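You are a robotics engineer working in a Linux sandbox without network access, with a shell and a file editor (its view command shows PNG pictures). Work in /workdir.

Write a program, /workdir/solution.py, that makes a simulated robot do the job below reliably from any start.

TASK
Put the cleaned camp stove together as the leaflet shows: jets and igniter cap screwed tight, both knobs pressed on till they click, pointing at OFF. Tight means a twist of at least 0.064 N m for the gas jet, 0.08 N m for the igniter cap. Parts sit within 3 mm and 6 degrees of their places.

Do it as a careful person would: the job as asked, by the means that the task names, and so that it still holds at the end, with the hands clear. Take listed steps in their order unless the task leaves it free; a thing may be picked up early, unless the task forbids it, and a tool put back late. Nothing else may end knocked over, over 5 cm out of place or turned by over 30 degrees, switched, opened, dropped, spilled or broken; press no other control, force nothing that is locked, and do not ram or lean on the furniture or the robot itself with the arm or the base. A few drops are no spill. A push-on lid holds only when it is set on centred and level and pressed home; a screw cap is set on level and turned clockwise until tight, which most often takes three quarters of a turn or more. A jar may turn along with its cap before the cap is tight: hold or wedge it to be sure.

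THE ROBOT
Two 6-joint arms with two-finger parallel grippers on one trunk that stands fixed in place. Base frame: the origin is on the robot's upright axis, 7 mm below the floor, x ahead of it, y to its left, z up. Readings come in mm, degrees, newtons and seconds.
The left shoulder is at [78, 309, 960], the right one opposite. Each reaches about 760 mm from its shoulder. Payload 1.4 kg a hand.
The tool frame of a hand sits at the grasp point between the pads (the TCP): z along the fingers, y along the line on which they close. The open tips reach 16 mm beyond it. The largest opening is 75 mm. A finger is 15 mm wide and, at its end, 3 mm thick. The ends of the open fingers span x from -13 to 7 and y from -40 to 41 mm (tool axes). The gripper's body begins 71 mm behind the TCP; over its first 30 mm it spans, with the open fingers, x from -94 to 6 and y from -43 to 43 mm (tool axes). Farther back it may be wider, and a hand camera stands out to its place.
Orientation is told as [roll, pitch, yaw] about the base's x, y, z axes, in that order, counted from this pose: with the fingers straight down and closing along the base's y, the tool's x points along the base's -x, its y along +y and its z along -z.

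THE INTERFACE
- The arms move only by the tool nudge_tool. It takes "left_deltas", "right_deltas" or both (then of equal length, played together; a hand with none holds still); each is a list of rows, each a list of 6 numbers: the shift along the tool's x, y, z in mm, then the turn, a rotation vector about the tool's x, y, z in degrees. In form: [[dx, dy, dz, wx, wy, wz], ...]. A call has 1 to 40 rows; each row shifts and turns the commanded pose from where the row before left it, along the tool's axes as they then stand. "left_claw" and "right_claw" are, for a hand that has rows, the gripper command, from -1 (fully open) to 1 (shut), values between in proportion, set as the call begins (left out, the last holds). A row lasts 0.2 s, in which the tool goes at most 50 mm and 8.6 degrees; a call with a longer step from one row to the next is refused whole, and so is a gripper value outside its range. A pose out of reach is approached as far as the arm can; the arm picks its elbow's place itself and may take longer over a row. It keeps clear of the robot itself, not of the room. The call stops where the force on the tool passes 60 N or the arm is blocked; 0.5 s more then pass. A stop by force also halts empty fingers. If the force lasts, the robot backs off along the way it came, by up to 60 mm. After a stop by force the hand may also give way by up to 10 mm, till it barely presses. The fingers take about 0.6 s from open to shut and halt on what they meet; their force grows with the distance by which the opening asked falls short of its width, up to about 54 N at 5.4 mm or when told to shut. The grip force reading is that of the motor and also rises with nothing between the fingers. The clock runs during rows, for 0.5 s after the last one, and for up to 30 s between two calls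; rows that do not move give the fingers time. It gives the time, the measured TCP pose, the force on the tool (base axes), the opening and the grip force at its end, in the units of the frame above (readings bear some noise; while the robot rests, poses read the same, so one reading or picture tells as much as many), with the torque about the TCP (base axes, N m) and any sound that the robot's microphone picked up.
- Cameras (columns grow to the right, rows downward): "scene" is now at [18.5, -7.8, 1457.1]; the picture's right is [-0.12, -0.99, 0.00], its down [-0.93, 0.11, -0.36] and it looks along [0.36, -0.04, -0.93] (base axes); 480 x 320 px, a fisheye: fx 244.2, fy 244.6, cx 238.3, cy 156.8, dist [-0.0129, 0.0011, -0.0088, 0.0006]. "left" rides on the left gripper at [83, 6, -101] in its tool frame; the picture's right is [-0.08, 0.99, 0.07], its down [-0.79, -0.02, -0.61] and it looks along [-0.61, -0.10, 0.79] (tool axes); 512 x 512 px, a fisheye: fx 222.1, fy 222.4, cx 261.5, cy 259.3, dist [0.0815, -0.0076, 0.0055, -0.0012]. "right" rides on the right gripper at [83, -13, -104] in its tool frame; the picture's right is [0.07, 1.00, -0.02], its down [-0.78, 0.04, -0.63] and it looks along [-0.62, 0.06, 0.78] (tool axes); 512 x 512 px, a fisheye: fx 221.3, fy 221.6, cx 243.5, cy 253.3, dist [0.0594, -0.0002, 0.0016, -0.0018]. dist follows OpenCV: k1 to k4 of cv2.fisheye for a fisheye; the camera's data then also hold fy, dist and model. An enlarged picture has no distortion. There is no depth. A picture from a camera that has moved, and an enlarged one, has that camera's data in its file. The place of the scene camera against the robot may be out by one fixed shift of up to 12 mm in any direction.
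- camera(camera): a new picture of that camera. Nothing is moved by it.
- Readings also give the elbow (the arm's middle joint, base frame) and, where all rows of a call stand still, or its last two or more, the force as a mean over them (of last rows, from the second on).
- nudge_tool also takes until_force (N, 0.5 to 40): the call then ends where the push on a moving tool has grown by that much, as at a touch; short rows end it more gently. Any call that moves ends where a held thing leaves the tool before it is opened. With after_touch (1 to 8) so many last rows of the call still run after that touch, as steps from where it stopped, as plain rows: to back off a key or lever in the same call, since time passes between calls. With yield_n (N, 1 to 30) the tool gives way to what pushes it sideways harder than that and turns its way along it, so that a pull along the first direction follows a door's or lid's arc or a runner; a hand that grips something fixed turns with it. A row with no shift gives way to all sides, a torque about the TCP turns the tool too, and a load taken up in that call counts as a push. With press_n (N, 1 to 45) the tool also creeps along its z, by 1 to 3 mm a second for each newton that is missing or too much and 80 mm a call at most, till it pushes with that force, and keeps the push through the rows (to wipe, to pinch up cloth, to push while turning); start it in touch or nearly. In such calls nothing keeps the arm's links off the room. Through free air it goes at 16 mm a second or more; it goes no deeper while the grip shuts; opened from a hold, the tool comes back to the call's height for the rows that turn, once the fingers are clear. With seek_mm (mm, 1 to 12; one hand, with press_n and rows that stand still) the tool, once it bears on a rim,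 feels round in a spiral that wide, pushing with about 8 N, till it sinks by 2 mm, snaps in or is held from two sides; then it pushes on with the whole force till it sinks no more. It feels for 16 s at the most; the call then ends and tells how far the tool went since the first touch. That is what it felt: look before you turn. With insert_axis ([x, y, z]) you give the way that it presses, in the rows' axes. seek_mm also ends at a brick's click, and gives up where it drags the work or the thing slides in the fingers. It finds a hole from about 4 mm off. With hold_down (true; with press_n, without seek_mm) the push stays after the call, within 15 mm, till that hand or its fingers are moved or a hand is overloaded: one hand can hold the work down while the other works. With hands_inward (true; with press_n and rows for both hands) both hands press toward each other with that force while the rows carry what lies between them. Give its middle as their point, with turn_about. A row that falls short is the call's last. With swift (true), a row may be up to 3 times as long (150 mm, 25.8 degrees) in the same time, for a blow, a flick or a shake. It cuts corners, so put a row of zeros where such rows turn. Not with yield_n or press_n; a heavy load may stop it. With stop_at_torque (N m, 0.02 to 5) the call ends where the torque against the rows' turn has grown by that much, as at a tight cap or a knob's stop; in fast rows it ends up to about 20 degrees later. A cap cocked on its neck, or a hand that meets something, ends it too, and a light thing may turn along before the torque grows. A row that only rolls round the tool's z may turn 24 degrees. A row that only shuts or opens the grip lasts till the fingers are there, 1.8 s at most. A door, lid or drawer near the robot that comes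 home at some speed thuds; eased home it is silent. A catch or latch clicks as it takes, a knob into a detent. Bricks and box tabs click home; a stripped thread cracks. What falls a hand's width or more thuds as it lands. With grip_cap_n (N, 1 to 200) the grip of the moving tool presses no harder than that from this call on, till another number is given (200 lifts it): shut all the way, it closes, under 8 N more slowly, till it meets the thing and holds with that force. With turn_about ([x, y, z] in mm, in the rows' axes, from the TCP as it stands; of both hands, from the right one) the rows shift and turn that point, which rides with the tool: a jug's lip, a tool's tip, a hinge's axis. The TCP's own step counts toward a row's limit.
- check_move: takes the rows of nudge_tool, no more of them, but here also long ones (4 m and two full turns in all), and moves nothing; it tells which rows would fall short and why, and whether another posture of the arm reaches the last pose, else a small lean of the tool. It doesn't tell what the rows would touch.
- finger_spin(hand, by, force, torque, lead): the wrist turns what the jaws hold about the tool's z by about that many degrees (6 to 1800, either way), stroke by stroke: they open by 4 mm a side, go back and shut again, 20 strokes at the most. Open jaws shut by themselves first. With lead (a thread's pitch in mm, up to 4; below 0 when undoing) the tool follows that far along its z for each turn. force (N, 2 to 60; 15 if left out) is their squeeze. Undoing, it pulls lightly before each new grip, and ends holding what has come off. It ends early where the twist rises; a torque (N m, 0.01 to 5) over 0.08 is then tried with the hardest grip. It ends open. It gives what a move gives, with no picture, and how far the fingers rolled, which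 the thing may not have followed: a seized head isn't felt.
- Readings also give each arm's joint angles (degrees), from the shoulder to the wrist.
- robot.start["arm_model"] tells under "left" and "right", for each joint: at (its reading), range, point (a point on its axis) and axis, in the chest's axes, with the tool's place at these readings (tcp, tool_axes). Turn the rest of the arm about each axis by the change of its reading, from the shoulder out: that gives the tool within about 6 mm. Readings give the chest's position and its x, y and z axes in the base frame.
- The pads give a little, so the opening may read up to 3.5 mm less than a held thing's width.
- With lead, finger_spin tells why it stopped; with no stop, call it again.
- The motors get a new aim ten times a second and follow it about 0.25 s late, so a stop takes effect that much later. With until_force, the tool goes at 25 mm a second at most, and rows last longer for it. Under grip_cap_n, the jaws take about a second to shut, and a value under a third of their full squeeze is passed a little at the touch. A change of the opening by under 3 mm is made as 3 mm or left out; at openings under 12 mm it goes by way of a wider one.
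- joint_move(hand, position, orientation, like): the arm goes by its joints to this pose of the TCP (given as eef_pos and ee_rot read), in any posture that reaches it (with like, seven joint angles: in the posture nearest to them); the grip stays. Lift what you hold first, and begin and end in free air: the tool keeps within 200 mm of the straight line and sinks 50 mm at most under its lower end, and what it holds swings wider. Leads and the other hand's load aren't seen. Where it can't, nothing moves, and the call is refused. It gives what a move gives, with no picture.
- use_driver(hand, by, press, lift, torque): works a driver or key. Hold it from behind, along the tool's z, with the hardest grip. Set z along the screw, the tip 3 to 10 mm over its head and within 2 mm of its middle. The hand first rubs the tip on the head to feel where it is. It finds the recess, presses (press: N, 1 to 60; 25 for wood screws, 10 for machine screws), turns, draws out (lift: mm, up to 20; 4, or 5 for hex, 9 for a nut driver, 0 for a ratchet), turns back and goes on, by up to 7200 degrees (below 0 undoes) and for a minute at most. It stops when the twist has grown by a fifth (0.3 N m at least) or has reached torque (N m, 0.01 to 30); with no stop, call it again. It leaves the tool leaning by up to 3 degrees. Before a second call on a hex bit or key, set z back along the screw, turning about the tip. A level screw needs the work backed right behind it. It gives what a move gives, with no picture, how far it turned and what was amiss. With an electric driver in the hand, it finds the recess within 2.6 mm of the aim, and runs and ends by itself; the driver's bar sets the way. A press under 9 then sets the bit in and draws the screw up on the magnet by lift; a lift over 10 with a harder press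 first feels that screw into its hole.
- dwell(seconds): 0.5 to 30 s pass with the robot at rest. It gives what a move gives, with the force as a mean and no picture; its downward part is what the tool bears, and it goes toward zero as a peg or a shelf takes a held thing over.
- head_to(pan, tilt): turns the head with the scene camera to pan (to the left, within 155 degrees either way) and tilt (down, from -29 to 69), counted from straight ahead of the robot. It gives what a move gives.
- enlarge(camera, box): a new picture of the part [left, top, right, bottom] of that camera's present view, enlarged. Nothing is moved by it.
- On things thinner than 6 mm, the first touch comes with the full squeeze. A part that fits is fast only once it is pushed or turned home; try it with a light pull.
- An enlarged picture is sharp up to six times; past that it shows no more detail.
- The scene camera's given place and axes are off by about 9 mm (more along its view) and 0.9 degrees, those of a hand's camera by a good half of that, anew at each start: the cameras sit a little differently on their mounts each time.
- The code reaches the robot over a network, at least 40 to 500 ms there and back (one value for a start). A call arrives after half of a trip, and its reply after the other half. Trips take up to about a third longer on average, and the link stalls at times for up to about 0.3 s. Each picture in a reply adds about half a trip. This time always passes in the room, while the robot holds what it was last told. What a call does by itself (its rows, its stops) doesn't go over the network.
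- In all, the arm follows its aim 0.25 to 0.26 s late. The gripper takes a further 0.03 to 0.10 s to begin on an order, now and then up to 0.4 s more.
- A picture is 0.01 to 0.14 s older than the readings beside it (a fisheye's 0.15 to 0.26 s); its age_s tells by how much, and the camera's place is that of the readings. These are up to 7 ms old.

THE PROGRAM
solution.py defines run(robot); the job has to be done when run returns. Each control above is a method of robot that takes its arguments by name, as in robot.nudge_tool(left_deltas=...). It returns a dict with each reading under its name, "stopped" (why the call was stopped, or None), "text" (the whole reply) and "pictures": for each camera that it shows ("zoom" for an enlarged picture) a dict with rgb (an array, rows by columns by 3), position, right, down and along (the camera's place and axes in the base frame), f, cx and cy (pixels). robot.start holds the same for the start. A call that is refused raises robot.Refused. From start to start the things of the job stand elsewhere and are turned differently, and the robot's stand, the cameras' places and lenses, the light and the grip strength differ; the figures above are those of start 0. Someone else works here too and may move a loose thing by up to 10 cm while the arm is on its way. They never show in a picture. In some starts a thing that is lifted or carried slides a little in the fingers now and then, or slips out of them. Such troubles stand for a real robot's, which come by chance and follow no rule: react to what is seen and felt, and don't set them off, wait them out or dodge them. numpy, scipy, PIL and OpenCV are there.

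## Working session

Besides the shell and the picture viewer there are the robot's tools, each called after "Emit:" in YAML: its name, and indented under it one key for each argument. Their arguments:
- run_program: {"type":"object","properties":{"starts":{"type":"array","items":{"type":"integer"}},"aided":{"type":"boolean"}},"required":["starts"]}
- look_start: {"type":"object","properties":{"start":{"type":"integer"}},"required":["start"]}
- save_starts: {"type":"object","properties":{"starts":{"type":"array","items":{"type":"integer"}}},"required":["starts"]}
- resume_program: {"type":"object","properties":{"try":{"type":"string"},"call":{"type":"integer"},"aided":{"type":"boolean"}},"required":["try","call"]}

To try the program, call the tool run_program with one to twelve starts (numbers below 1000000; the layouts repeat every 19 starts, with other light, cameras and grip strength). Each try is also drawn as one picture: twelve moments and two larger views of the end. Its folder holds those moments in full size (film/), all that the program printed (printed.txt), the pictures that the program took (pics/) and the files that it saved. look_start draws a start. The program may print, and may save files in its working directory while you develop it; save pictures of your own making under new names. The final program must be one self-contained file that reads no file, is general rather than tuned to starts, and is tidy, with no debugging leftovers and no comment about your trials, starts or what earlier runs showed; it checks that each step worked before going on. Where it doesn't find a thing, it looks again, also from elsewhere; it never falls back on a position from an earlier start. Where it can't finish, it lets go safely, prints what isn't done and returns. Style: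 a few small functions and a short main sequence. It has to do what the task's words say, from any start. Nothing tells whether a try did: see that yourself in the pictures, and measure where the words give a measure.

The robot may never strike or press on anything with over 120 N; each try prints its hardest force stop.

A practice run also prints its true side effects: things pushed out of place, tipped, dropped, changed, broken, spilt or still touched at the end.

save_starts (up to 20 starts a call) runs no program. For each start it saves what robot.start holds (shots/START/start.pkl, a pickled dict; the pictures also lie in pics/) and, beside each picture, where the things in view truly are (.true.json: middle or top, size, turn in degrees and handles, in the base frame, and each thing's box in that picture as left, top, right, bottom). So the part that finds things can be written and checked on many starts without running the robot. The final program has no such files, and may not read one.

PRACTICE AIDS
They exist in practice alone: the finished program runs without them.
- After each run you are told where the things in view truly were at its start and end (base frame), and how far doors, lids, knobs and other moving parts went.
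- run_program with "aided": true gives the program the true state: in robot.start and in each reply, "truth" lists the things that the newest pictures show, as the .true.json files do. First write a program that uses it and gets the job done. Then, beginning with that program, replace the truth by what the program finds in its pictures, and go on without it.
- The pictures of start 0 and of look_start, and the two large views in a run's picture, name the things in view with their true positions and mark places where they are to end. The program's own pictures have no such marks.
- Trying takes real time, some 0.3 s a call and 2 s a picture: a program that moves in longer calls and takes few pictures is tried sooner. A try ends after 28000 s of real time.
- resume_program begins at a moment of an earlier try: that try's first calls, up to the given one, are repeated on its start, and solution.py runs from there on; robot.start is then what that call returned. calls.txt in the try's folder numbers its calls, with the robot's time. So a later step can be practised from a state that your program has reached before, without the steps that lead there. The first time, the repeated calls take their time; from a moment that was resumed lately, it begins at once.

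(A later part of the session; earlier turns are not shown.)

Emit:
run_program:
  starts: [304,305,306,307,308,309,310,311,312,313,314,315]

```text
start 304: the program ran to its end; ended at 1470 s after 824 calls; force stops 0; side effects: none; picture: runs/052_start304/film.png
truly, at the start (base frame, mm): camp stove middle [572.0, -49.0, 795.0], turned 13.0 degrees; small burner head middle [567.0, 199.0, 772.0], turned -14.0 degrees; small flame ring middle [473.0, 224.0, 773.0], turned 39.0 degrees; small burner cap middle [457.0, 306.0, 770.0], turned 98.0 degrees; pan support middle [689.0, 214.0, 789.0], turned 104.0 degrees; large burner head middle [528.0, -342.0, 772.0], turned 40.0 degrees; large flame ring middle [444.0, -347.0, 773.0], turned -77.0 degrees; large burner cap middle [418.0, -458.0, 770.0], turned 165.0 degrees; pan support middle [657.0, -346.0, 789.0], turned -174.0 degrees; gas jet middle [535.0, 154.0, 770.0], turned -117.0 degrees; gas knob middle [458.0, 129.0, 775.0], turned -42.0 degrees; gas knob middle [419.0, -276.0, 775.0], turned 147.0 degrees; igniter cap middle [532.0, 295.0, 772.0], turned -23.0 degrees; beige parts tray middle [560.0, -370.0, 764.0], turned -92.0 degrees; beige parts tray middle [594.0, 232.0, 764.0], turned -85.0 degrees
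truly, at the end (base frame, mm): camp stove middle [568.0, -44.0, 795.0], turned 16.0 degrees; small burner head middle [485.0, -44.0, 817.0], turned 17.0 degrees; small flame ring middle [483.0, -49.0, 832.0], turned -28.0 degrees; small burner cap middle [482.0, -48.0, 845.0], turned 80.0 degrees; pan support middle [483.0, -49.0, 834.0], turned 16.0 degrees; large burner head middle [643.0, 0.0, 817.0], turned 16.0 degrees; large flame ring middle [641.0, -4.0, 832.0], turned -49.0 degrees; large burner cap middle [640.0, -4.0, 845.0], turned 153.0 degrees; pan support middle [641.0, -5.0, 834.0], turned -164.0 degrees; gas knob middle [513.0, -151.0, 820.0], turned 14.0 degrees; gas knob middle [670.0, -106.0, 820.0], turned 15.0 degrees; igniter cap middle [591.0, -128.0, 817.0], turned -32.0 degrees; beige parts tray middle [559.0, -370.0, 764.0], turned -92.0 degrees

start 305: the program ran to its end; ended at 994 s after 683 calls; force stops 0; side effects: none; picture: runs/052_start305/film.png
truly, at the start (base frame, mm): camp stove middle [488.0, -130.0, 795.0], turned -97.0 degrees; small burner head middle [495.0, 184.0, 773.0], turned -21.0 degrees; small flame ring middle [430.0, 273.0, 773.0], turned 86.0 degrees; small burner cap middle [415.0, 177.0, 770.0], turned -113.0 degrees; pan support middle [624.0, 127.0, 789.0], turned 0.0 degrees; large burner head middle [432.0, -443.0, 773.0], turned -115.0 degrees; large flame ring middle [347.0, -427.0, 773.0], turned -103.0 degrees; large burner cap middle [351.0, -515.0, 770.0], turned -76.0 degrees; pan support middle [581.0, -410.0, 789.0], turned 73.0 degrees; gas jet middle [505.0, 84.0, 770.0], turned -151.0 degrees; gas knob middle [426.0, 101.0, 776.0], turned -28.0 degrees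; gas knob middle [385.0, -338.0, 776.0], turned -157.0 degrees; igniter cap middle [507.0, 261.0, 772.0], turned 134.0 degrees; beige parts tray middle [483.0, -444.0, 764.0], turned -97.0 degrees; beige parts tray middle [550.0, 171.0, 764.0], turned -97.0 degrees
truly, at the end (base frame, mm): camp stove middle [488.0, -130.0, 795.0], turned -97.0 degrees; small burner head middle [519.0, -55.0, 818.0], turned -97.0 degrees; small flame ring middle [516.0, -51.0, 832.0], turned 7.0 degrees; small burner cap middle [517.0, -51.0, 845.0], turned -134.0 degrees; pan support middle [516.0, -50.0, 834.0], turned -7.0 degrees; large burner head middle [500.0, -217.0, 818.0], turned -97.0 degrees; large flame ring middle [497.0, -214.0, 832.0], turned -111.0 degrees; large burner cap middle [497.0, -214.0, 845.0], turned 25.0 degrees; pan support middle [497.0, -214.0, 834.0], turned 84.0 degrees; gas knob middle [411.0, -39.0, 821.0], turned -96.0 degrees; gas knob middle [392.0, -201.0, 821.0], turned -96.0 degrees; igniter cap middle [401.0, -120.0, 817.0], turned 130.0 degrees; beige parts tray middle [483.0, -444.0, 764.0], turned -97.0 degrees

start 306: the program ran to its end; ended at 1573 s after 1087 calls; force stops 0; side effects: none; picture: runs/052_start306/film.png
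truly, at the start (base frame, mm): camp stove middle [641.0, -65.0, 781.0], turned -162.0 degrees; small burner head middle [584.0, 240.0, 759.0], turned 65.0 degrees; small flame ring middle [514.0, 200.0, 759.0], turned -112.0 degrees; small burner cap middle [504.0, 296.0, 756.0], turned -90.0 degrees; pan support middle [717.0, 229.0, 775.0], turned 98.0 degrees; large burner head middle [558.0, -351.0, 759.0], turned -29.0 degrees; large flame ring middle [479.0, -447.0, 759.0], turned 29.0 degrees; large burner cap middle [480.0, -373.0, 756.0], turned -5.0 degrees; pan support middle [696.0, -362.0, 775.0], turned -85.0 degrees; gas knob middle [518.0, 134.0, 762.0], turned -89.0 degrees; gas jet middle [542.0, -277.0, 756.0], turned -20.0 degrees; gas knob middle [479.0, -265.0, 762.0], turned -165.0 degrees; igniter cap middle [552.0, 295.0, 758.0], turned -57.0 degrees; beige parts tray middle [609.0, -364.0, 750.0], turned -88.0 degrees
truly, at the end (base frame, mm): camp stove middle [645.0, -62.0, 781.0], turned -164.0 degrees; small burner head middle [726.0, -62.0, 804.0], turned -164.0 degrees; small flame ring middle [728.0, -57.0, 818.0], turned 178.0 degrees; small burner cap middle [728.0, -57.0, 831.0], turned 167.0 degrees; pan support middle [570.0, -102.0, 820.0], turned 16.0 degrees; large burner head middle [568.0, -106.0, 804.0], turned -163.0 degrees; large flame ring middle [570.0, -102.0, 818.0], turned 102.0 degrees; large burner cap middle [569.0, -102.0, 831.0], turned 29.0 degrees; pan support middle [728.0, -58.0, 820.0], turned -74.0 degrees; gas knob middle [700.0, 45.0, 807.0], turned -165.0 degrees; gas knob middle [542.0, 0.0, 807.0], turned -165.0 degrees; igniter cap middle [621.0, 22.0, 803.0], turned -76.0 degrees; beige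 parts tray middle [609.0, -364.0, 750.0], turned -88.0 degrees

start 307: the program ran to its end; ended at 1146 s after 734 calls; force stops 0; side effects: none; picture: runs/052_start307/film.png
truly, at the start (base frame, mm): camp stove middle [581.0, -14.0, 786.0], turned -93.0 degrees; small burner head middle [551.0, 266.0, 764.0], turned 75.0 degrees; small flame ring middle [456.0, 352.0, 764.0], turned 78.0 degrees; small burner cap middle [441.0, 285.0, 761.0], turned 79.0 degrees; pan support middle [677.0, 294.0, 780.0], turned -6.0 degrees; large burner head middle [509.0, -333.0, 764.0], turned -65.0 degrees; large flame ring middle [430.0, -295.0, 764.0], turned 116.0 degrees; large burner cap middle [418.0, -385.0, 761.0], turned 60.0 degrees; pan support middle [645.0, -322.0, 780.0], turned 72.0 degrees; gas knob middle [438.0, 215.0, 767.0], turned -107.0 degrees; gas knob middle [430.0, -232.0, 767.0], turned -122.0 degrees; igniter cap middle [547.0, 357.0, 763.0], turned 129.0 degrees; beige parts tray middle [560.0, -324.0, 755.0], turned -93.0 degrees; beige parts tray middle [590.0, 295.0, 755.0], turned -93.0 degrees
truly, at the end (base frame, mm): camp stove middle [581.0, -14.0, 786.0], turned -93.0 degrees; small burner head middle [607.0, 63.0, 809.0], turned -93.0 degrees; small flame ring middle [604.0, 67.0, 823.0], turned 67.0 degrees; small burner cap middle [605.0, 66.0, 836.0], turned 58.0 degrees; pan support middle [604.0, 68.0, 825.0], turned -3.0 degrees; large burner head middle [597.0, -99.0, 809.0], turned -93.0 degrees; large flame ring middle [594.0, -96.0, 823.0], turned 116.0 degrees; large burner cap middle [594.0, -95.0, 836.0], turned 90.0 degrees; pan support middle [594.0, -96.0, 825.0], turned 87.0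 degrees; gas knob middle [498.0, 73.0, 812.0], turned -94.0 degrees; gas knob middle [489.0, -91.0, 812.0], turned -92.0 degrees; igniter cap middle [494.0, -9.0, 809.0], turned 128.0 degrees; beige parts tray middle [560.0, -324.0, 755.0], turned -93.0 degrees; beige parts tray middle [590.0, 295.0, 755.0], turned -93.0 degrees

start 308: the program ran to its end; ended at 1335 s after 809 calls; force stops 0; side effects: none; picture: runs/052_start308/film.png
truly, at the start (base frame, mm): camp stove middle [538.0, 92.0, 789.0], turned 1.0 degrees; small burner head middle [464.0, 335.0, 767.0], turned 14.0 degrees; small flame ring middle [369.0, 429.0, 767.0], turned -147.0 degrees; small burner cap middle [402.0, 323.0, 764.0], turned 111.0 degrees; pan support middle [610.0, 326.0, 783.0], turned -84.0 degrees; large burner head middle [503.0, -223.0, 767.0], turned 14.0 degrees; large flame ring middle [421.0, -315.0, 767.0], turned -117.0 degrees; large burner cap middle [386.0, -238.0, 764.0], turned 162.0 degrees; pan support middle [608.0, -243.0, 783.0], turned -9.0 degrees; gas jet middle [461.0, 257.0, 764.0], turned 114.0 degrees; gas knob middle [369.0, 282.0, 770.0], turned -91.0 degrees; gas jet middle [462.0, -152.0, 764.0], turned -42.0 degrees; gas knob middle [409.0, -184.0, 770.0], turned -26.0 degrees; igniter cap middle [485.0, 429.0, 766.0], turned 13.0 degrees; beige parts tray middle [530.0, -247.0, 758.0], turned -86.0 degrees; beige parts tray middle [512.0, 362.0, 758.0], turned -87.0 degrees
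truly, at the end (base frame, mm): camp stove middle [515.0, 92.0, 789.0], turned 3.0 degrees; small burner head middle [436.0, 109.0, 812.0], turned 3.0 degrees; small flame ring middle [431.0, 105.0, 826.0], turned -138.0 degrees; small burner cap middle [430.0, 105.0, 839.0], turned 101.0 degrees; pan support middle [595.0, 115.0, 828.0], turned -87.0 degrees; large burner head middle [598.0, 118.0, 812.0], turned 3.0 degrees; large flame ring middle [595.0, 115.0, 826.0], turned -1.0 degrees; large burner cap middle [594.0, 115.0, 839.0], turned -110.0 degrees; pan support middle [432.0, 105.0, 828.0], turned 3.0 degrees; gas knob middle [602.0, 9.0, 815.0], turned 4.0 degrees; gas knob middle [438.0, 0.0, 815.0], turned 3.0 degrees; igniter cap middle [520.0, 4.0, 811.0], turned -5.0 degrees; beige parts tray middle [512.0, 362.0, 758.0], turned -87.0 degrees; beige parts tray middle [530.0, -247.0, 758.0], turned -86.0 degrees

start 309: the program ran to its end; ended at 1231 s after 616 calls; force stops 0; side effects: none; picture: runs/052_start309/film.png
truly, at the start (base frame, mm): camp stove middle [510.0, -77.0, 785.0], turned -92.0 degrees; small burner head middle [502.0, 211.0, 763.0], turned 7.0 degrees; small flame ring middle [414.0, 236.0, 763.0], turned 69.0 degrees; small burner cap middle [400.0, 297.0, 760.0], turned -167.0 degrees; pan support middle [603.0, 199.0, 779.0], turned 175.0 degrees; large burner head middle [499.0, -381.0, 763.0], turned 109.0 degrees; large flame ring middle [414.0, -453.0, 763.0], turned 57.0 degrees; large burner cap middle [397.0, -355.0, 760.0], turned 35.0 degrees; pan support middle [627.0, -368.0, 779.0], turned 97.0 degrees; gas jet middle [485.0, 157.0, 760.0], turned 105.0 degrees; gas knob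 middle [399.0, 147.0, 766.0], turned 52.0 degrees; gas knob middle [391.0, -287.0, 766.0], turned -101.0 degrees; igniter cap middle [504.0, 289.0, 762.0], turned 19.0 degrees; beige parts tray middle [535.0, 232.0, 754.0], turned -92.0 degrees; beige parts tray middle [528.0, -385.0, 754.0], turned -92.0 degrees
truly, at the end (base frame, mm): camp stove middle [509.0, -76.0, 785.0], turned -92.0 degrees; small burner head middle [534.0, 1.0, 808.0], turned -92.0 degrees; small flame ring middle [530.0, 5.0, 822.0], turned 74.0 degrees; small burner cap middle [529.0, 6.0, 835.0], turned 163.0 degrees; pan support middle [530.0, 5.0, 824.0], turned 178.0 degrees; large burner head middle [528.0, -163.0, 808.0], turned -91.0 degrees; large flame ring middle [524.0, -159.0, 822.0], turned 88.0 degrees; large burner cap middle [523.0, -159.0, 835.0], turned 45.0 degrees; pan support middle [525.0, -159.0, 824.0], turned 88.0 degrees; gas knob middle [425.0, 9.0, 811.0], turned -93.0 degrees; gas knob middle [419.0, -155.0, 811.0], turned -92.0 degrees; igniter cap middle [422.0, -73.0, 808.0], turned 11.0 degrees; beige parts tray middle [528.0, -385.0, 754.0], turned -92.0 degrees; beige parts tray middle [535.0, 232.0, 754.0], turned -92.0 degrees

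start 310: the program ran to its end; ended at 1224 s after 713 calls; force stops 0; side effects: none; picture: runs/052_start310/film.png
truly, at the start (base frame, mm): camp stove middle [556.0, -116.0, 788.0], turned -96.0 degrees; small burner head middle [544.0, 207.0, 766.0], turned 140.0 degrees; small flame ring middle [481.0, 263.0, 766.0], turned -20.0 degrees; small burner cap middle [458.0, 199.0, 763.0], turned -21.0 degrees; pan support middle [658.0, 161.0, 782.0], turned -110.0 degrees; large burner head middle [499.0, -396.0, 766.0], turned -158.0 degrees; large flame ring middle [398.0, -391.0, 766.0], turned 126.0 degrees; large burner cap middle [421.0, -478.0, 763.0], turned -86.0 degrees; pan support middle [608.0, -424.0, 782.0], turned -102.0 degrees; gas jet middle [532.0, 131.0, 763.0], turned 168.0 degrees; gas knob middle [472.0, 127.0, 769.0], turned -116.0 degrees; gas knob middle [410.0, -333.0, 769.0], turned 161.0 degrees; igniter cap middle [567.0, 259.0, 765.0], turned 46.0 degrees; beige parts tray middle [536.0, -425.0, 757.0], turned -96.0 degrees; beige parts tray middle [597.0, 192.0, 757.0], turned -96.0 degrees
truly, at the end (base frame, mm): camp stove middle [555.0, -116.0, 788.0], turned -96.0 degrees; small burner head middle [584.0, -41.0, 811.0], turned -97.0 degrees; small flame ring middle [582.0, -37.0, 825.0], turned -30.0 degrees; small burner cap middle [582.0, -38.0, 838.0], turned -51.0 degrees; pan support middle [581.0, -37.0, 827.0], turned -96.0 degrees; large burner head middle [567.0, -202.0, 811.0], turned -96.0 degrees; large flame ring middle [564.0, -200.0, 825.0], turned 95.0 degrees; large burner cap middle [564.0, -199.0, 838.0], turned -57.0 degrees; pan support middle [564.0, -199.0, 827.0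], turned -96.0 degrees; gas knob middle [476.0, -25.0, 814.0], turned -96.0 degrees; gas knob middle [459.0, -189.0, 814.0], turned -95.0 degrees; igniter cap middle [468.0, -107.0, 810.0], turned 45.0 degrees; beige parts tray middle [535.0, -425.0, 757.0], turned -96.0 degrees

start 311: the program ran to its end; ended at 1251 s after 642 calls; force stops 0; side effects: none; picture: runs/052_start311/film.png
truly, at the start (base frame, mm): camp stove middle [546.0, 122.0, 781.0], turned -85.0 degrees; small burner head middle [474.0, 434.0, 758.0], turned 64.0 degrees; small flame ring middle [421.0, 392.0, 759.0], turned -120.0 degrees; small burner cap middle [387.0, 481.0, 756.0], turned -43.0 degrees; pan support middle [599.0, 393.0, 775.0], turned -101.0 degrees; large burner head middle [548.0, -207.0, 758.0], turned 163.0 degrees; large flame ring middle [471.0, -180.0, 759.0], turned -89.0 degrees; large burner cap middle [446.0, -275.0, 756.0], turned 82.0 degrees; pan support middle [660.0, -170.0, 775.0], turned 101.0 degrees; gas jet middle [479.0, 355.0, 756.0], turned -52.0 degrees; gas knob middle [392.0, 330.0, 761.0], turned -119.0 degrees; gas jet middle [521.0, -93.0, 756.0], turned 19.0 degrees; gas knob middle [435.0, -114.0, 761.0], turned -9.0 degrees; igniter cap middle [465.0, 516.0, 758.0], turned 82.0 degrees; beige parts tray middle [523.0, 428.0, 750.0], turned -85.0 degrees; beige parts tray middle [581.0, -190.0, 750.0], turned -88.0 degrees
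truly, at the end (base frame, mm): camp stove middle [545.0, 122.0, 781.0], turned -85.0 degrees; small burner head middle [560.0, 201.0, 803.0], turned -85.0 degrees; small flame ring middle [555.0, 204.0, 818.0], turned -150.0 degrees; small burner cap middle [555.0, 204.0, 831.0], turned -83.0 degrees; pan support middle [556.0, 206.0, 820.0], turned -85.0 degrees; large burner head middle [574.0, 40.0, 803.0], turned -85.0 degrees; large flame ring middle [570.0, 42.0, 818.0], turned -96.0 degrees; large burner cap middle [570.0, 42.0, 831.0], turned 145.0 degrees; pan support middle [570.0, 41.0, 820.0], turned 95.0 degrees; gas knob middle [450.0, 196.0, 807.0], turned -85.0 degrees; gas knob middle [465.0, 33.0, 807.0], turned -85.0 degrees; igniter cap middle [458.0, 114.0, 803.0], turned 6.0 degrees; beige parts tray middle [523.0, 428.0, 750.0], turned -85.0 degrees

start 312: the program ran to its end; ended at 1109 s after 665 calls; force stops 0; side effects: none; picture: runs/052_start312/film.png
truly, at the start (base frame, mm): camp stove middle [547.0, 1.0, 786.0], turned -85.0 degrees; small burner head middle [475.0, 302.0, 763.0], turned 114.0 degrees; small flame ring middle [401.0, 273.0, 764.0], turned 25.0 degrees; small burner cap middle [398.0, 361.0, 761.0], turned -99.0 degrees; pan support middle [605.0, 314.0, 780.0], turned -85.0 degrees; large burner head middle [615.0, -289.0, 763.0], turned 169.0 degrees; large flame ring middle [537.0, -294.0, 764.0], turned -95.0 degrees; large burner cap middle [541.0, -392.0, 761.0], turned -12.0 degrees; pan support middle [749.0, -269.0, 780.0], turned 95.0 degrees; gas knob middle [391.0, 216.0, 766.0], turned 5.0 degrees; gas knob middle [520.0, -214.0, 766.0], turned 81.0 degrees; igniter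 cap middle [458.0, 383.0, 763.0], turned -80.0 degrees; beige parts tray middle [527.0, 314.0, 755.0], turned -84.0 degrees
truly, at the end (base frame, mm): camp stove middle [547.0, 1.0, 786.0], turned -85.0 degrees; small burner head middle [562.0, 80.0, 808.0], turned -85.0 degrees; small flame ring middle [558.0, 85.0, 823.0], turned -40.0 degrees; small burner cap middle [559.0, 84.0, 836.0], turned -129.0 degrees; pan support middle [559.0, 85.0, 825.0], turned -85.0 degrees; large burner head middle [576.0, -82.0, 808.0], turned -84.0 degrees; large flame ring middle [573.0, -78.0, 823.0], turned -94.0 degrees; large burner cap middle [573.0, -78.0, 836.0], turned 79.0 degrees; pan support middle [572.0, -79.0, 825.0], turned 95.0 degrees; gas knob middle [453.0, 76.0, 812.0], turned -86.0 degrees; gas knob middle [467.0, -88.0, 812.0], turned -85.0 degrees; igniter cap middle [460.0, -6.0, 808.0], turned -82.0 degrees; beige parts tray middle [527.0, 314.0, 755.0], turned -84.0 degrees

start 313: the program ran to its end; ended at 1381 s after 759 calls; force stops 0; side effects: none; picture: runs/052_start313/film.png
truly, at the start (base frame, mm): camp stove middle [537.0, 55.0, 789.0], turned 179.0 degrees; small burner head middle [493.0, 328.0, 766.0], turned 19.0 degrees; small flame ring middle [431.0, 342.0, 767.0], turned 164.0 degrees; small burner cap middle [403.0, 422.0, 763.0], turned -68.0 degrees; pan support middle [628.0, 325.0, 783.0], turned 89.0 degrees; large burner head middle [467.0, -224.0, 766.0], turned 89.0 degrees; large flame ring middle [392.0, -266.0, 767.0], turned -159.0 degrees; large burner cap middle [396.0, -186.0, 763.0], turned 6.0 degrees; pan support middle [613.0, -244.0, 783.0], turned 58.0 degrees; gas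 jet middle [514.0, 271.0, 764.0], turned 7.0 degrees; gas knob middle [399.0, 276.0, 769.0], turned -123.0 degrees; gas jet middle [480.0, -153.0, 764.0], turned 116.0 degrees; gas knob middle [409.0, -119.0, 769.0], turned 106.0 degrees; igniter cap middle [513.0, 423.0, 766.0], turned -70.0 degrees; beige parts tray middle [529.0, -239.0, 758.0], turned -101.0 degrees; beige parts tray middle [540.0, 362.0, 758.0], turned -91.0 degrees
truly, at the end (base frame, mm): camp stove middle [534.0, 55.0, 789.0], turned 179.0 degrees; small burner head middle [611.0, 30.0, 811.0], turned 179.0 degrees; small flame ring middle [615.0, 34.0, 826.0], turned -178.0 degrees; small burner cap middle [615.0, 35.0, 838.0], turned -89.0 degrees; pan support middle [615.0, 35.0, 828.0], turned 88.0 degrees; large burner head middle [448.0, 35.0, 811.0], turned 178.0 degrees; large flame ring middle [451.0, 37.0, 826.0], turned -126.0 degrees; large burner cap middle [452.0, 38.0, 838.0], turned 46.0 degrees; pan support middle [450.0, 38.0, 828.0], turned 89.0 degrees; gas knob middle [618.0, 140.0, 814.0], turned 178.0 degrees; gas knob middle [454.0, 144.0, 814.0], turned 178.0 degrees; igniter cap middle [536.0, 142.0, 811.0], turned -132.0 degrees; beige parts tray middle [540.0, 362.0, 758.0], turned -91.0 degrees; beige parts tray middle [529.0, -239.0, 758.0], turned -101.0 degrees
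truly, parts that move: mash mill crank turns from 0 (shut) to 360 (open) degrees: -0 at the start, -0 to -0 on the way, -0 at the end

start 314: the program ran to its end; ended at 1578 s after 827 calls; force stops 0; side effects: none; picture: runs/052_start314/film.png
truly, at the start (base frame, mm): camp stove middle [624.0, -59.0, 793.0], turned 1.0 degrees; small burner head middle [514.0, 254.0, 771.0], turned -8.0 degrees; small flame ring middle [432.0, 335.0, 771.0], turned 110.0 degrees; small burner cap middle [451.0, 270.0, 768.0], turned 175.0 degrees; pan support middle [650.0, 238.0, 787.0], turned -117.0 degrees; large burner head middle [572.0, -327.0, 771.0], turned -2.0 degrees; large flame ring middle [485.0, -314.0, 771.0], turned 71.0 degrees; large burner cap middle [496.0, -394.0, 768.0], turned -122.0 degrees; pan support middle [685.0, -337.0, 787.0], turned -12.0 degrees; gas jet middle [535.0, 189.0, 768.0], turned 22.0 degrees; gas knob middle [453.0, 175.0, 774.0], turned 49.0 degrees; gas knob middle [470.0, -237.0, 774.0], turned -153.0 degrees; igniter cap middle [515.0, 321.0, 770.0], turned 138.0 degrees; beige parts tray middle [574.0, 255.0, 762.0], turned -92.0 degrees; beige parts tray middle [600.0, -332.0, 762.0], turned -91.0 degrees
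truly, at the end (base frame, mm): camp stove middle [623.0, -57.0, 793.0], turned 3.0 degrees; small burner head middle [543.0, -39.0, 816.0], turned 3.0 degrees; small flame ring middle [539.0, -43.0, 830.0], turned 105.0 degrees; small burner cap middle [539.0, -43.0, 843.0], turned 150.0 degrees; pan support middle [540.0, -43.0, 832.0], turned -87.0 degrees; large burner head middle [706.0, -32.0, 816.0], turned 3.0 degrees; large flame ring middle [703.0, -35.0, 830.0], turned 96.0 degrees; large burner cap middle [703.0, -36.0, 843.0], turned -87.0 degrees; pan support middle [703.0, -35.0, 832.0], turned 3.0 degrees; gas knob middle [546.0, -148.0, 819.0], turned 4.0 degrees; gas knob middle [709.0, -141.0, 819.0], turned 1.0 degrees; igniter cap middle [627.0, -145.0, 815.0], turned 111.0 degrees; beige parts tray middle [573.0, 255.0, 762.0], turned -92.0 degrees; beige parts tray middle [600.0, -332.0, 762.0], turned -91.0 degrees

start 315: the program ran to its end; ended at 1056 s after 618 calls; force stops 0; side effects: none; picture: runs/052_start315/film.png
truly, at the start (base frame, mm): camp stove middle [513.0, 18.0, 781.0], turned -85.0 degrees; small burner head middle [515.0, 295.0, 759.0], turned 147.0 degrees; small flame ring middle [429.0, 293.0, 759.0], turned -103.0 degrees; small burner cap middle [409.0, 410.0, 756.0], turned 125.0 degrees; pan support middle [638.0, 349.0, 775.0], turned 90.0 degrees; large burner head middle [534.0, -304.0, 759.0], turned -47.0 degrees; large flame ring middle [426.0, -277.0, 759.0], turned 55.0 degrees; large burner cap middle [471.0, -355.0, 756.0], turned 176.0 degrees; pan support middle [658.0, -258.0, 775.0], turned 105.0 degrees; gas knob middle [450.0, 228.0, 762.0], turned -17.0 degrees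; gas knob middle [440.0, -196.0, 762.0], turned -177.0 degrees; igniter cap middle [484.0, 408.0, 758.0], turned 4.0 degrees; beige parts tray middle [551.0, 334.0, 750.0], turned -84.0 degrees; beige parts tray middle [568.0, -287.0, 750.0], turned -84.0 degrees
truly, at the end (base frame, mm): camp stove middle [513.0, 18.0, 781.0], turned -85.0 degrees; small burner head middle [528.0, 97.0, 804.0], turned -84.0 degrees; small flame ring middle [524.0, 100.0, 818.0], turned -135.0 degrees; small burner cap middle [524.0, 100.0, 831.0], turned 33.0 degrees; pan support middle [524.0, 100.0, 820.0], turned 95.0 degrees; large burner head middle [542.0, -65.0, 804.0], turned -84.0 degrees; large flame ring middle [540.0, -63.0, 818.0], turned 55.0 degrees; large burner cap middle [540.0, -63.0, 831.0], turned -155.0 degrees; pan support middle [538.0, -63.0, 820.0], turned 95.0 degrees; gas knob middle [419.0, 92.0, 807.0], turned -85.0 degrees; gas knob middle [433.0, -72.0, 807.0], turned -87.0 degrees; igniter cap middle [426.0, 10.0, 803.0], turned 13.0 degrees; beige parts tray middle [551.0, 334.0, 750.0], turned -84.0 degrees; beige parts tray middle [568.0, -287.0, 750.0], turned -84.0 degrees
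```

```bash
cd /workdir && ls runs/052_start306 runs/052_start306/film; sed -n 1,4p runs/052_start306/calls.txt | cut -c1-200; for d in runs/052_*; do echo "$d printed:$(wc -c < $d/printed.txt) halts: $(grep joint_move $d/calls.txt | awk '$1>2{printf "%s ",$1}') surveys: $(grep head_to $d/calls.txt | awk '{printf "%s ",$1}')"; done
```

```text
runs/052_start306:
calls.txt
film
film.png
pics
printed.txt
solution.py

runs/052_start306/film:
00_0s.png
01_64s.png
02_113s.png
03_184s.png
04_285s.png
05_443s.png
06_649s.png
07_802s.png
08_949s.png
09_1169s.png
10_1427s.png
11_1573s.png
1 0.8 s joint_move
2 1.6 s joint_move
3 2.7 s nudge_tool
4 5.3 s nudge_tool
runs/052_start304 printed:0 halts:  surveys: 5 59 417 785 816 
runs/052_start305 printed:0 halts:  surveys: 5 593 675 
runs/052_start306 printed:0 halts: 571  surveys: 5 63 395 575 883 1044 1079 
runs/052_start307 printed:0 halts:  surveys: 3 321 726 
runs/052_start308 printed:0 halts:  surveys: 5 59 801 
runs/052_start309 printed:0 halts:  surveys: 5 608 
runs/052_start310 printed:0 halts:  surveys: 5 705 
runs/052_start311 printed:0 halts:  surveys: 5 634 
runs/052_start312 printed:0 halts:  surveys: 3 657 
runs/052_start313 printed:0 halts:  surveys: 5 61 367 751 
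runs/052_start314 printed:0 halts:  surveys: 4 63 774 819 
runs/052_start315 printed:0 halts:  surveys: 4 610 
```

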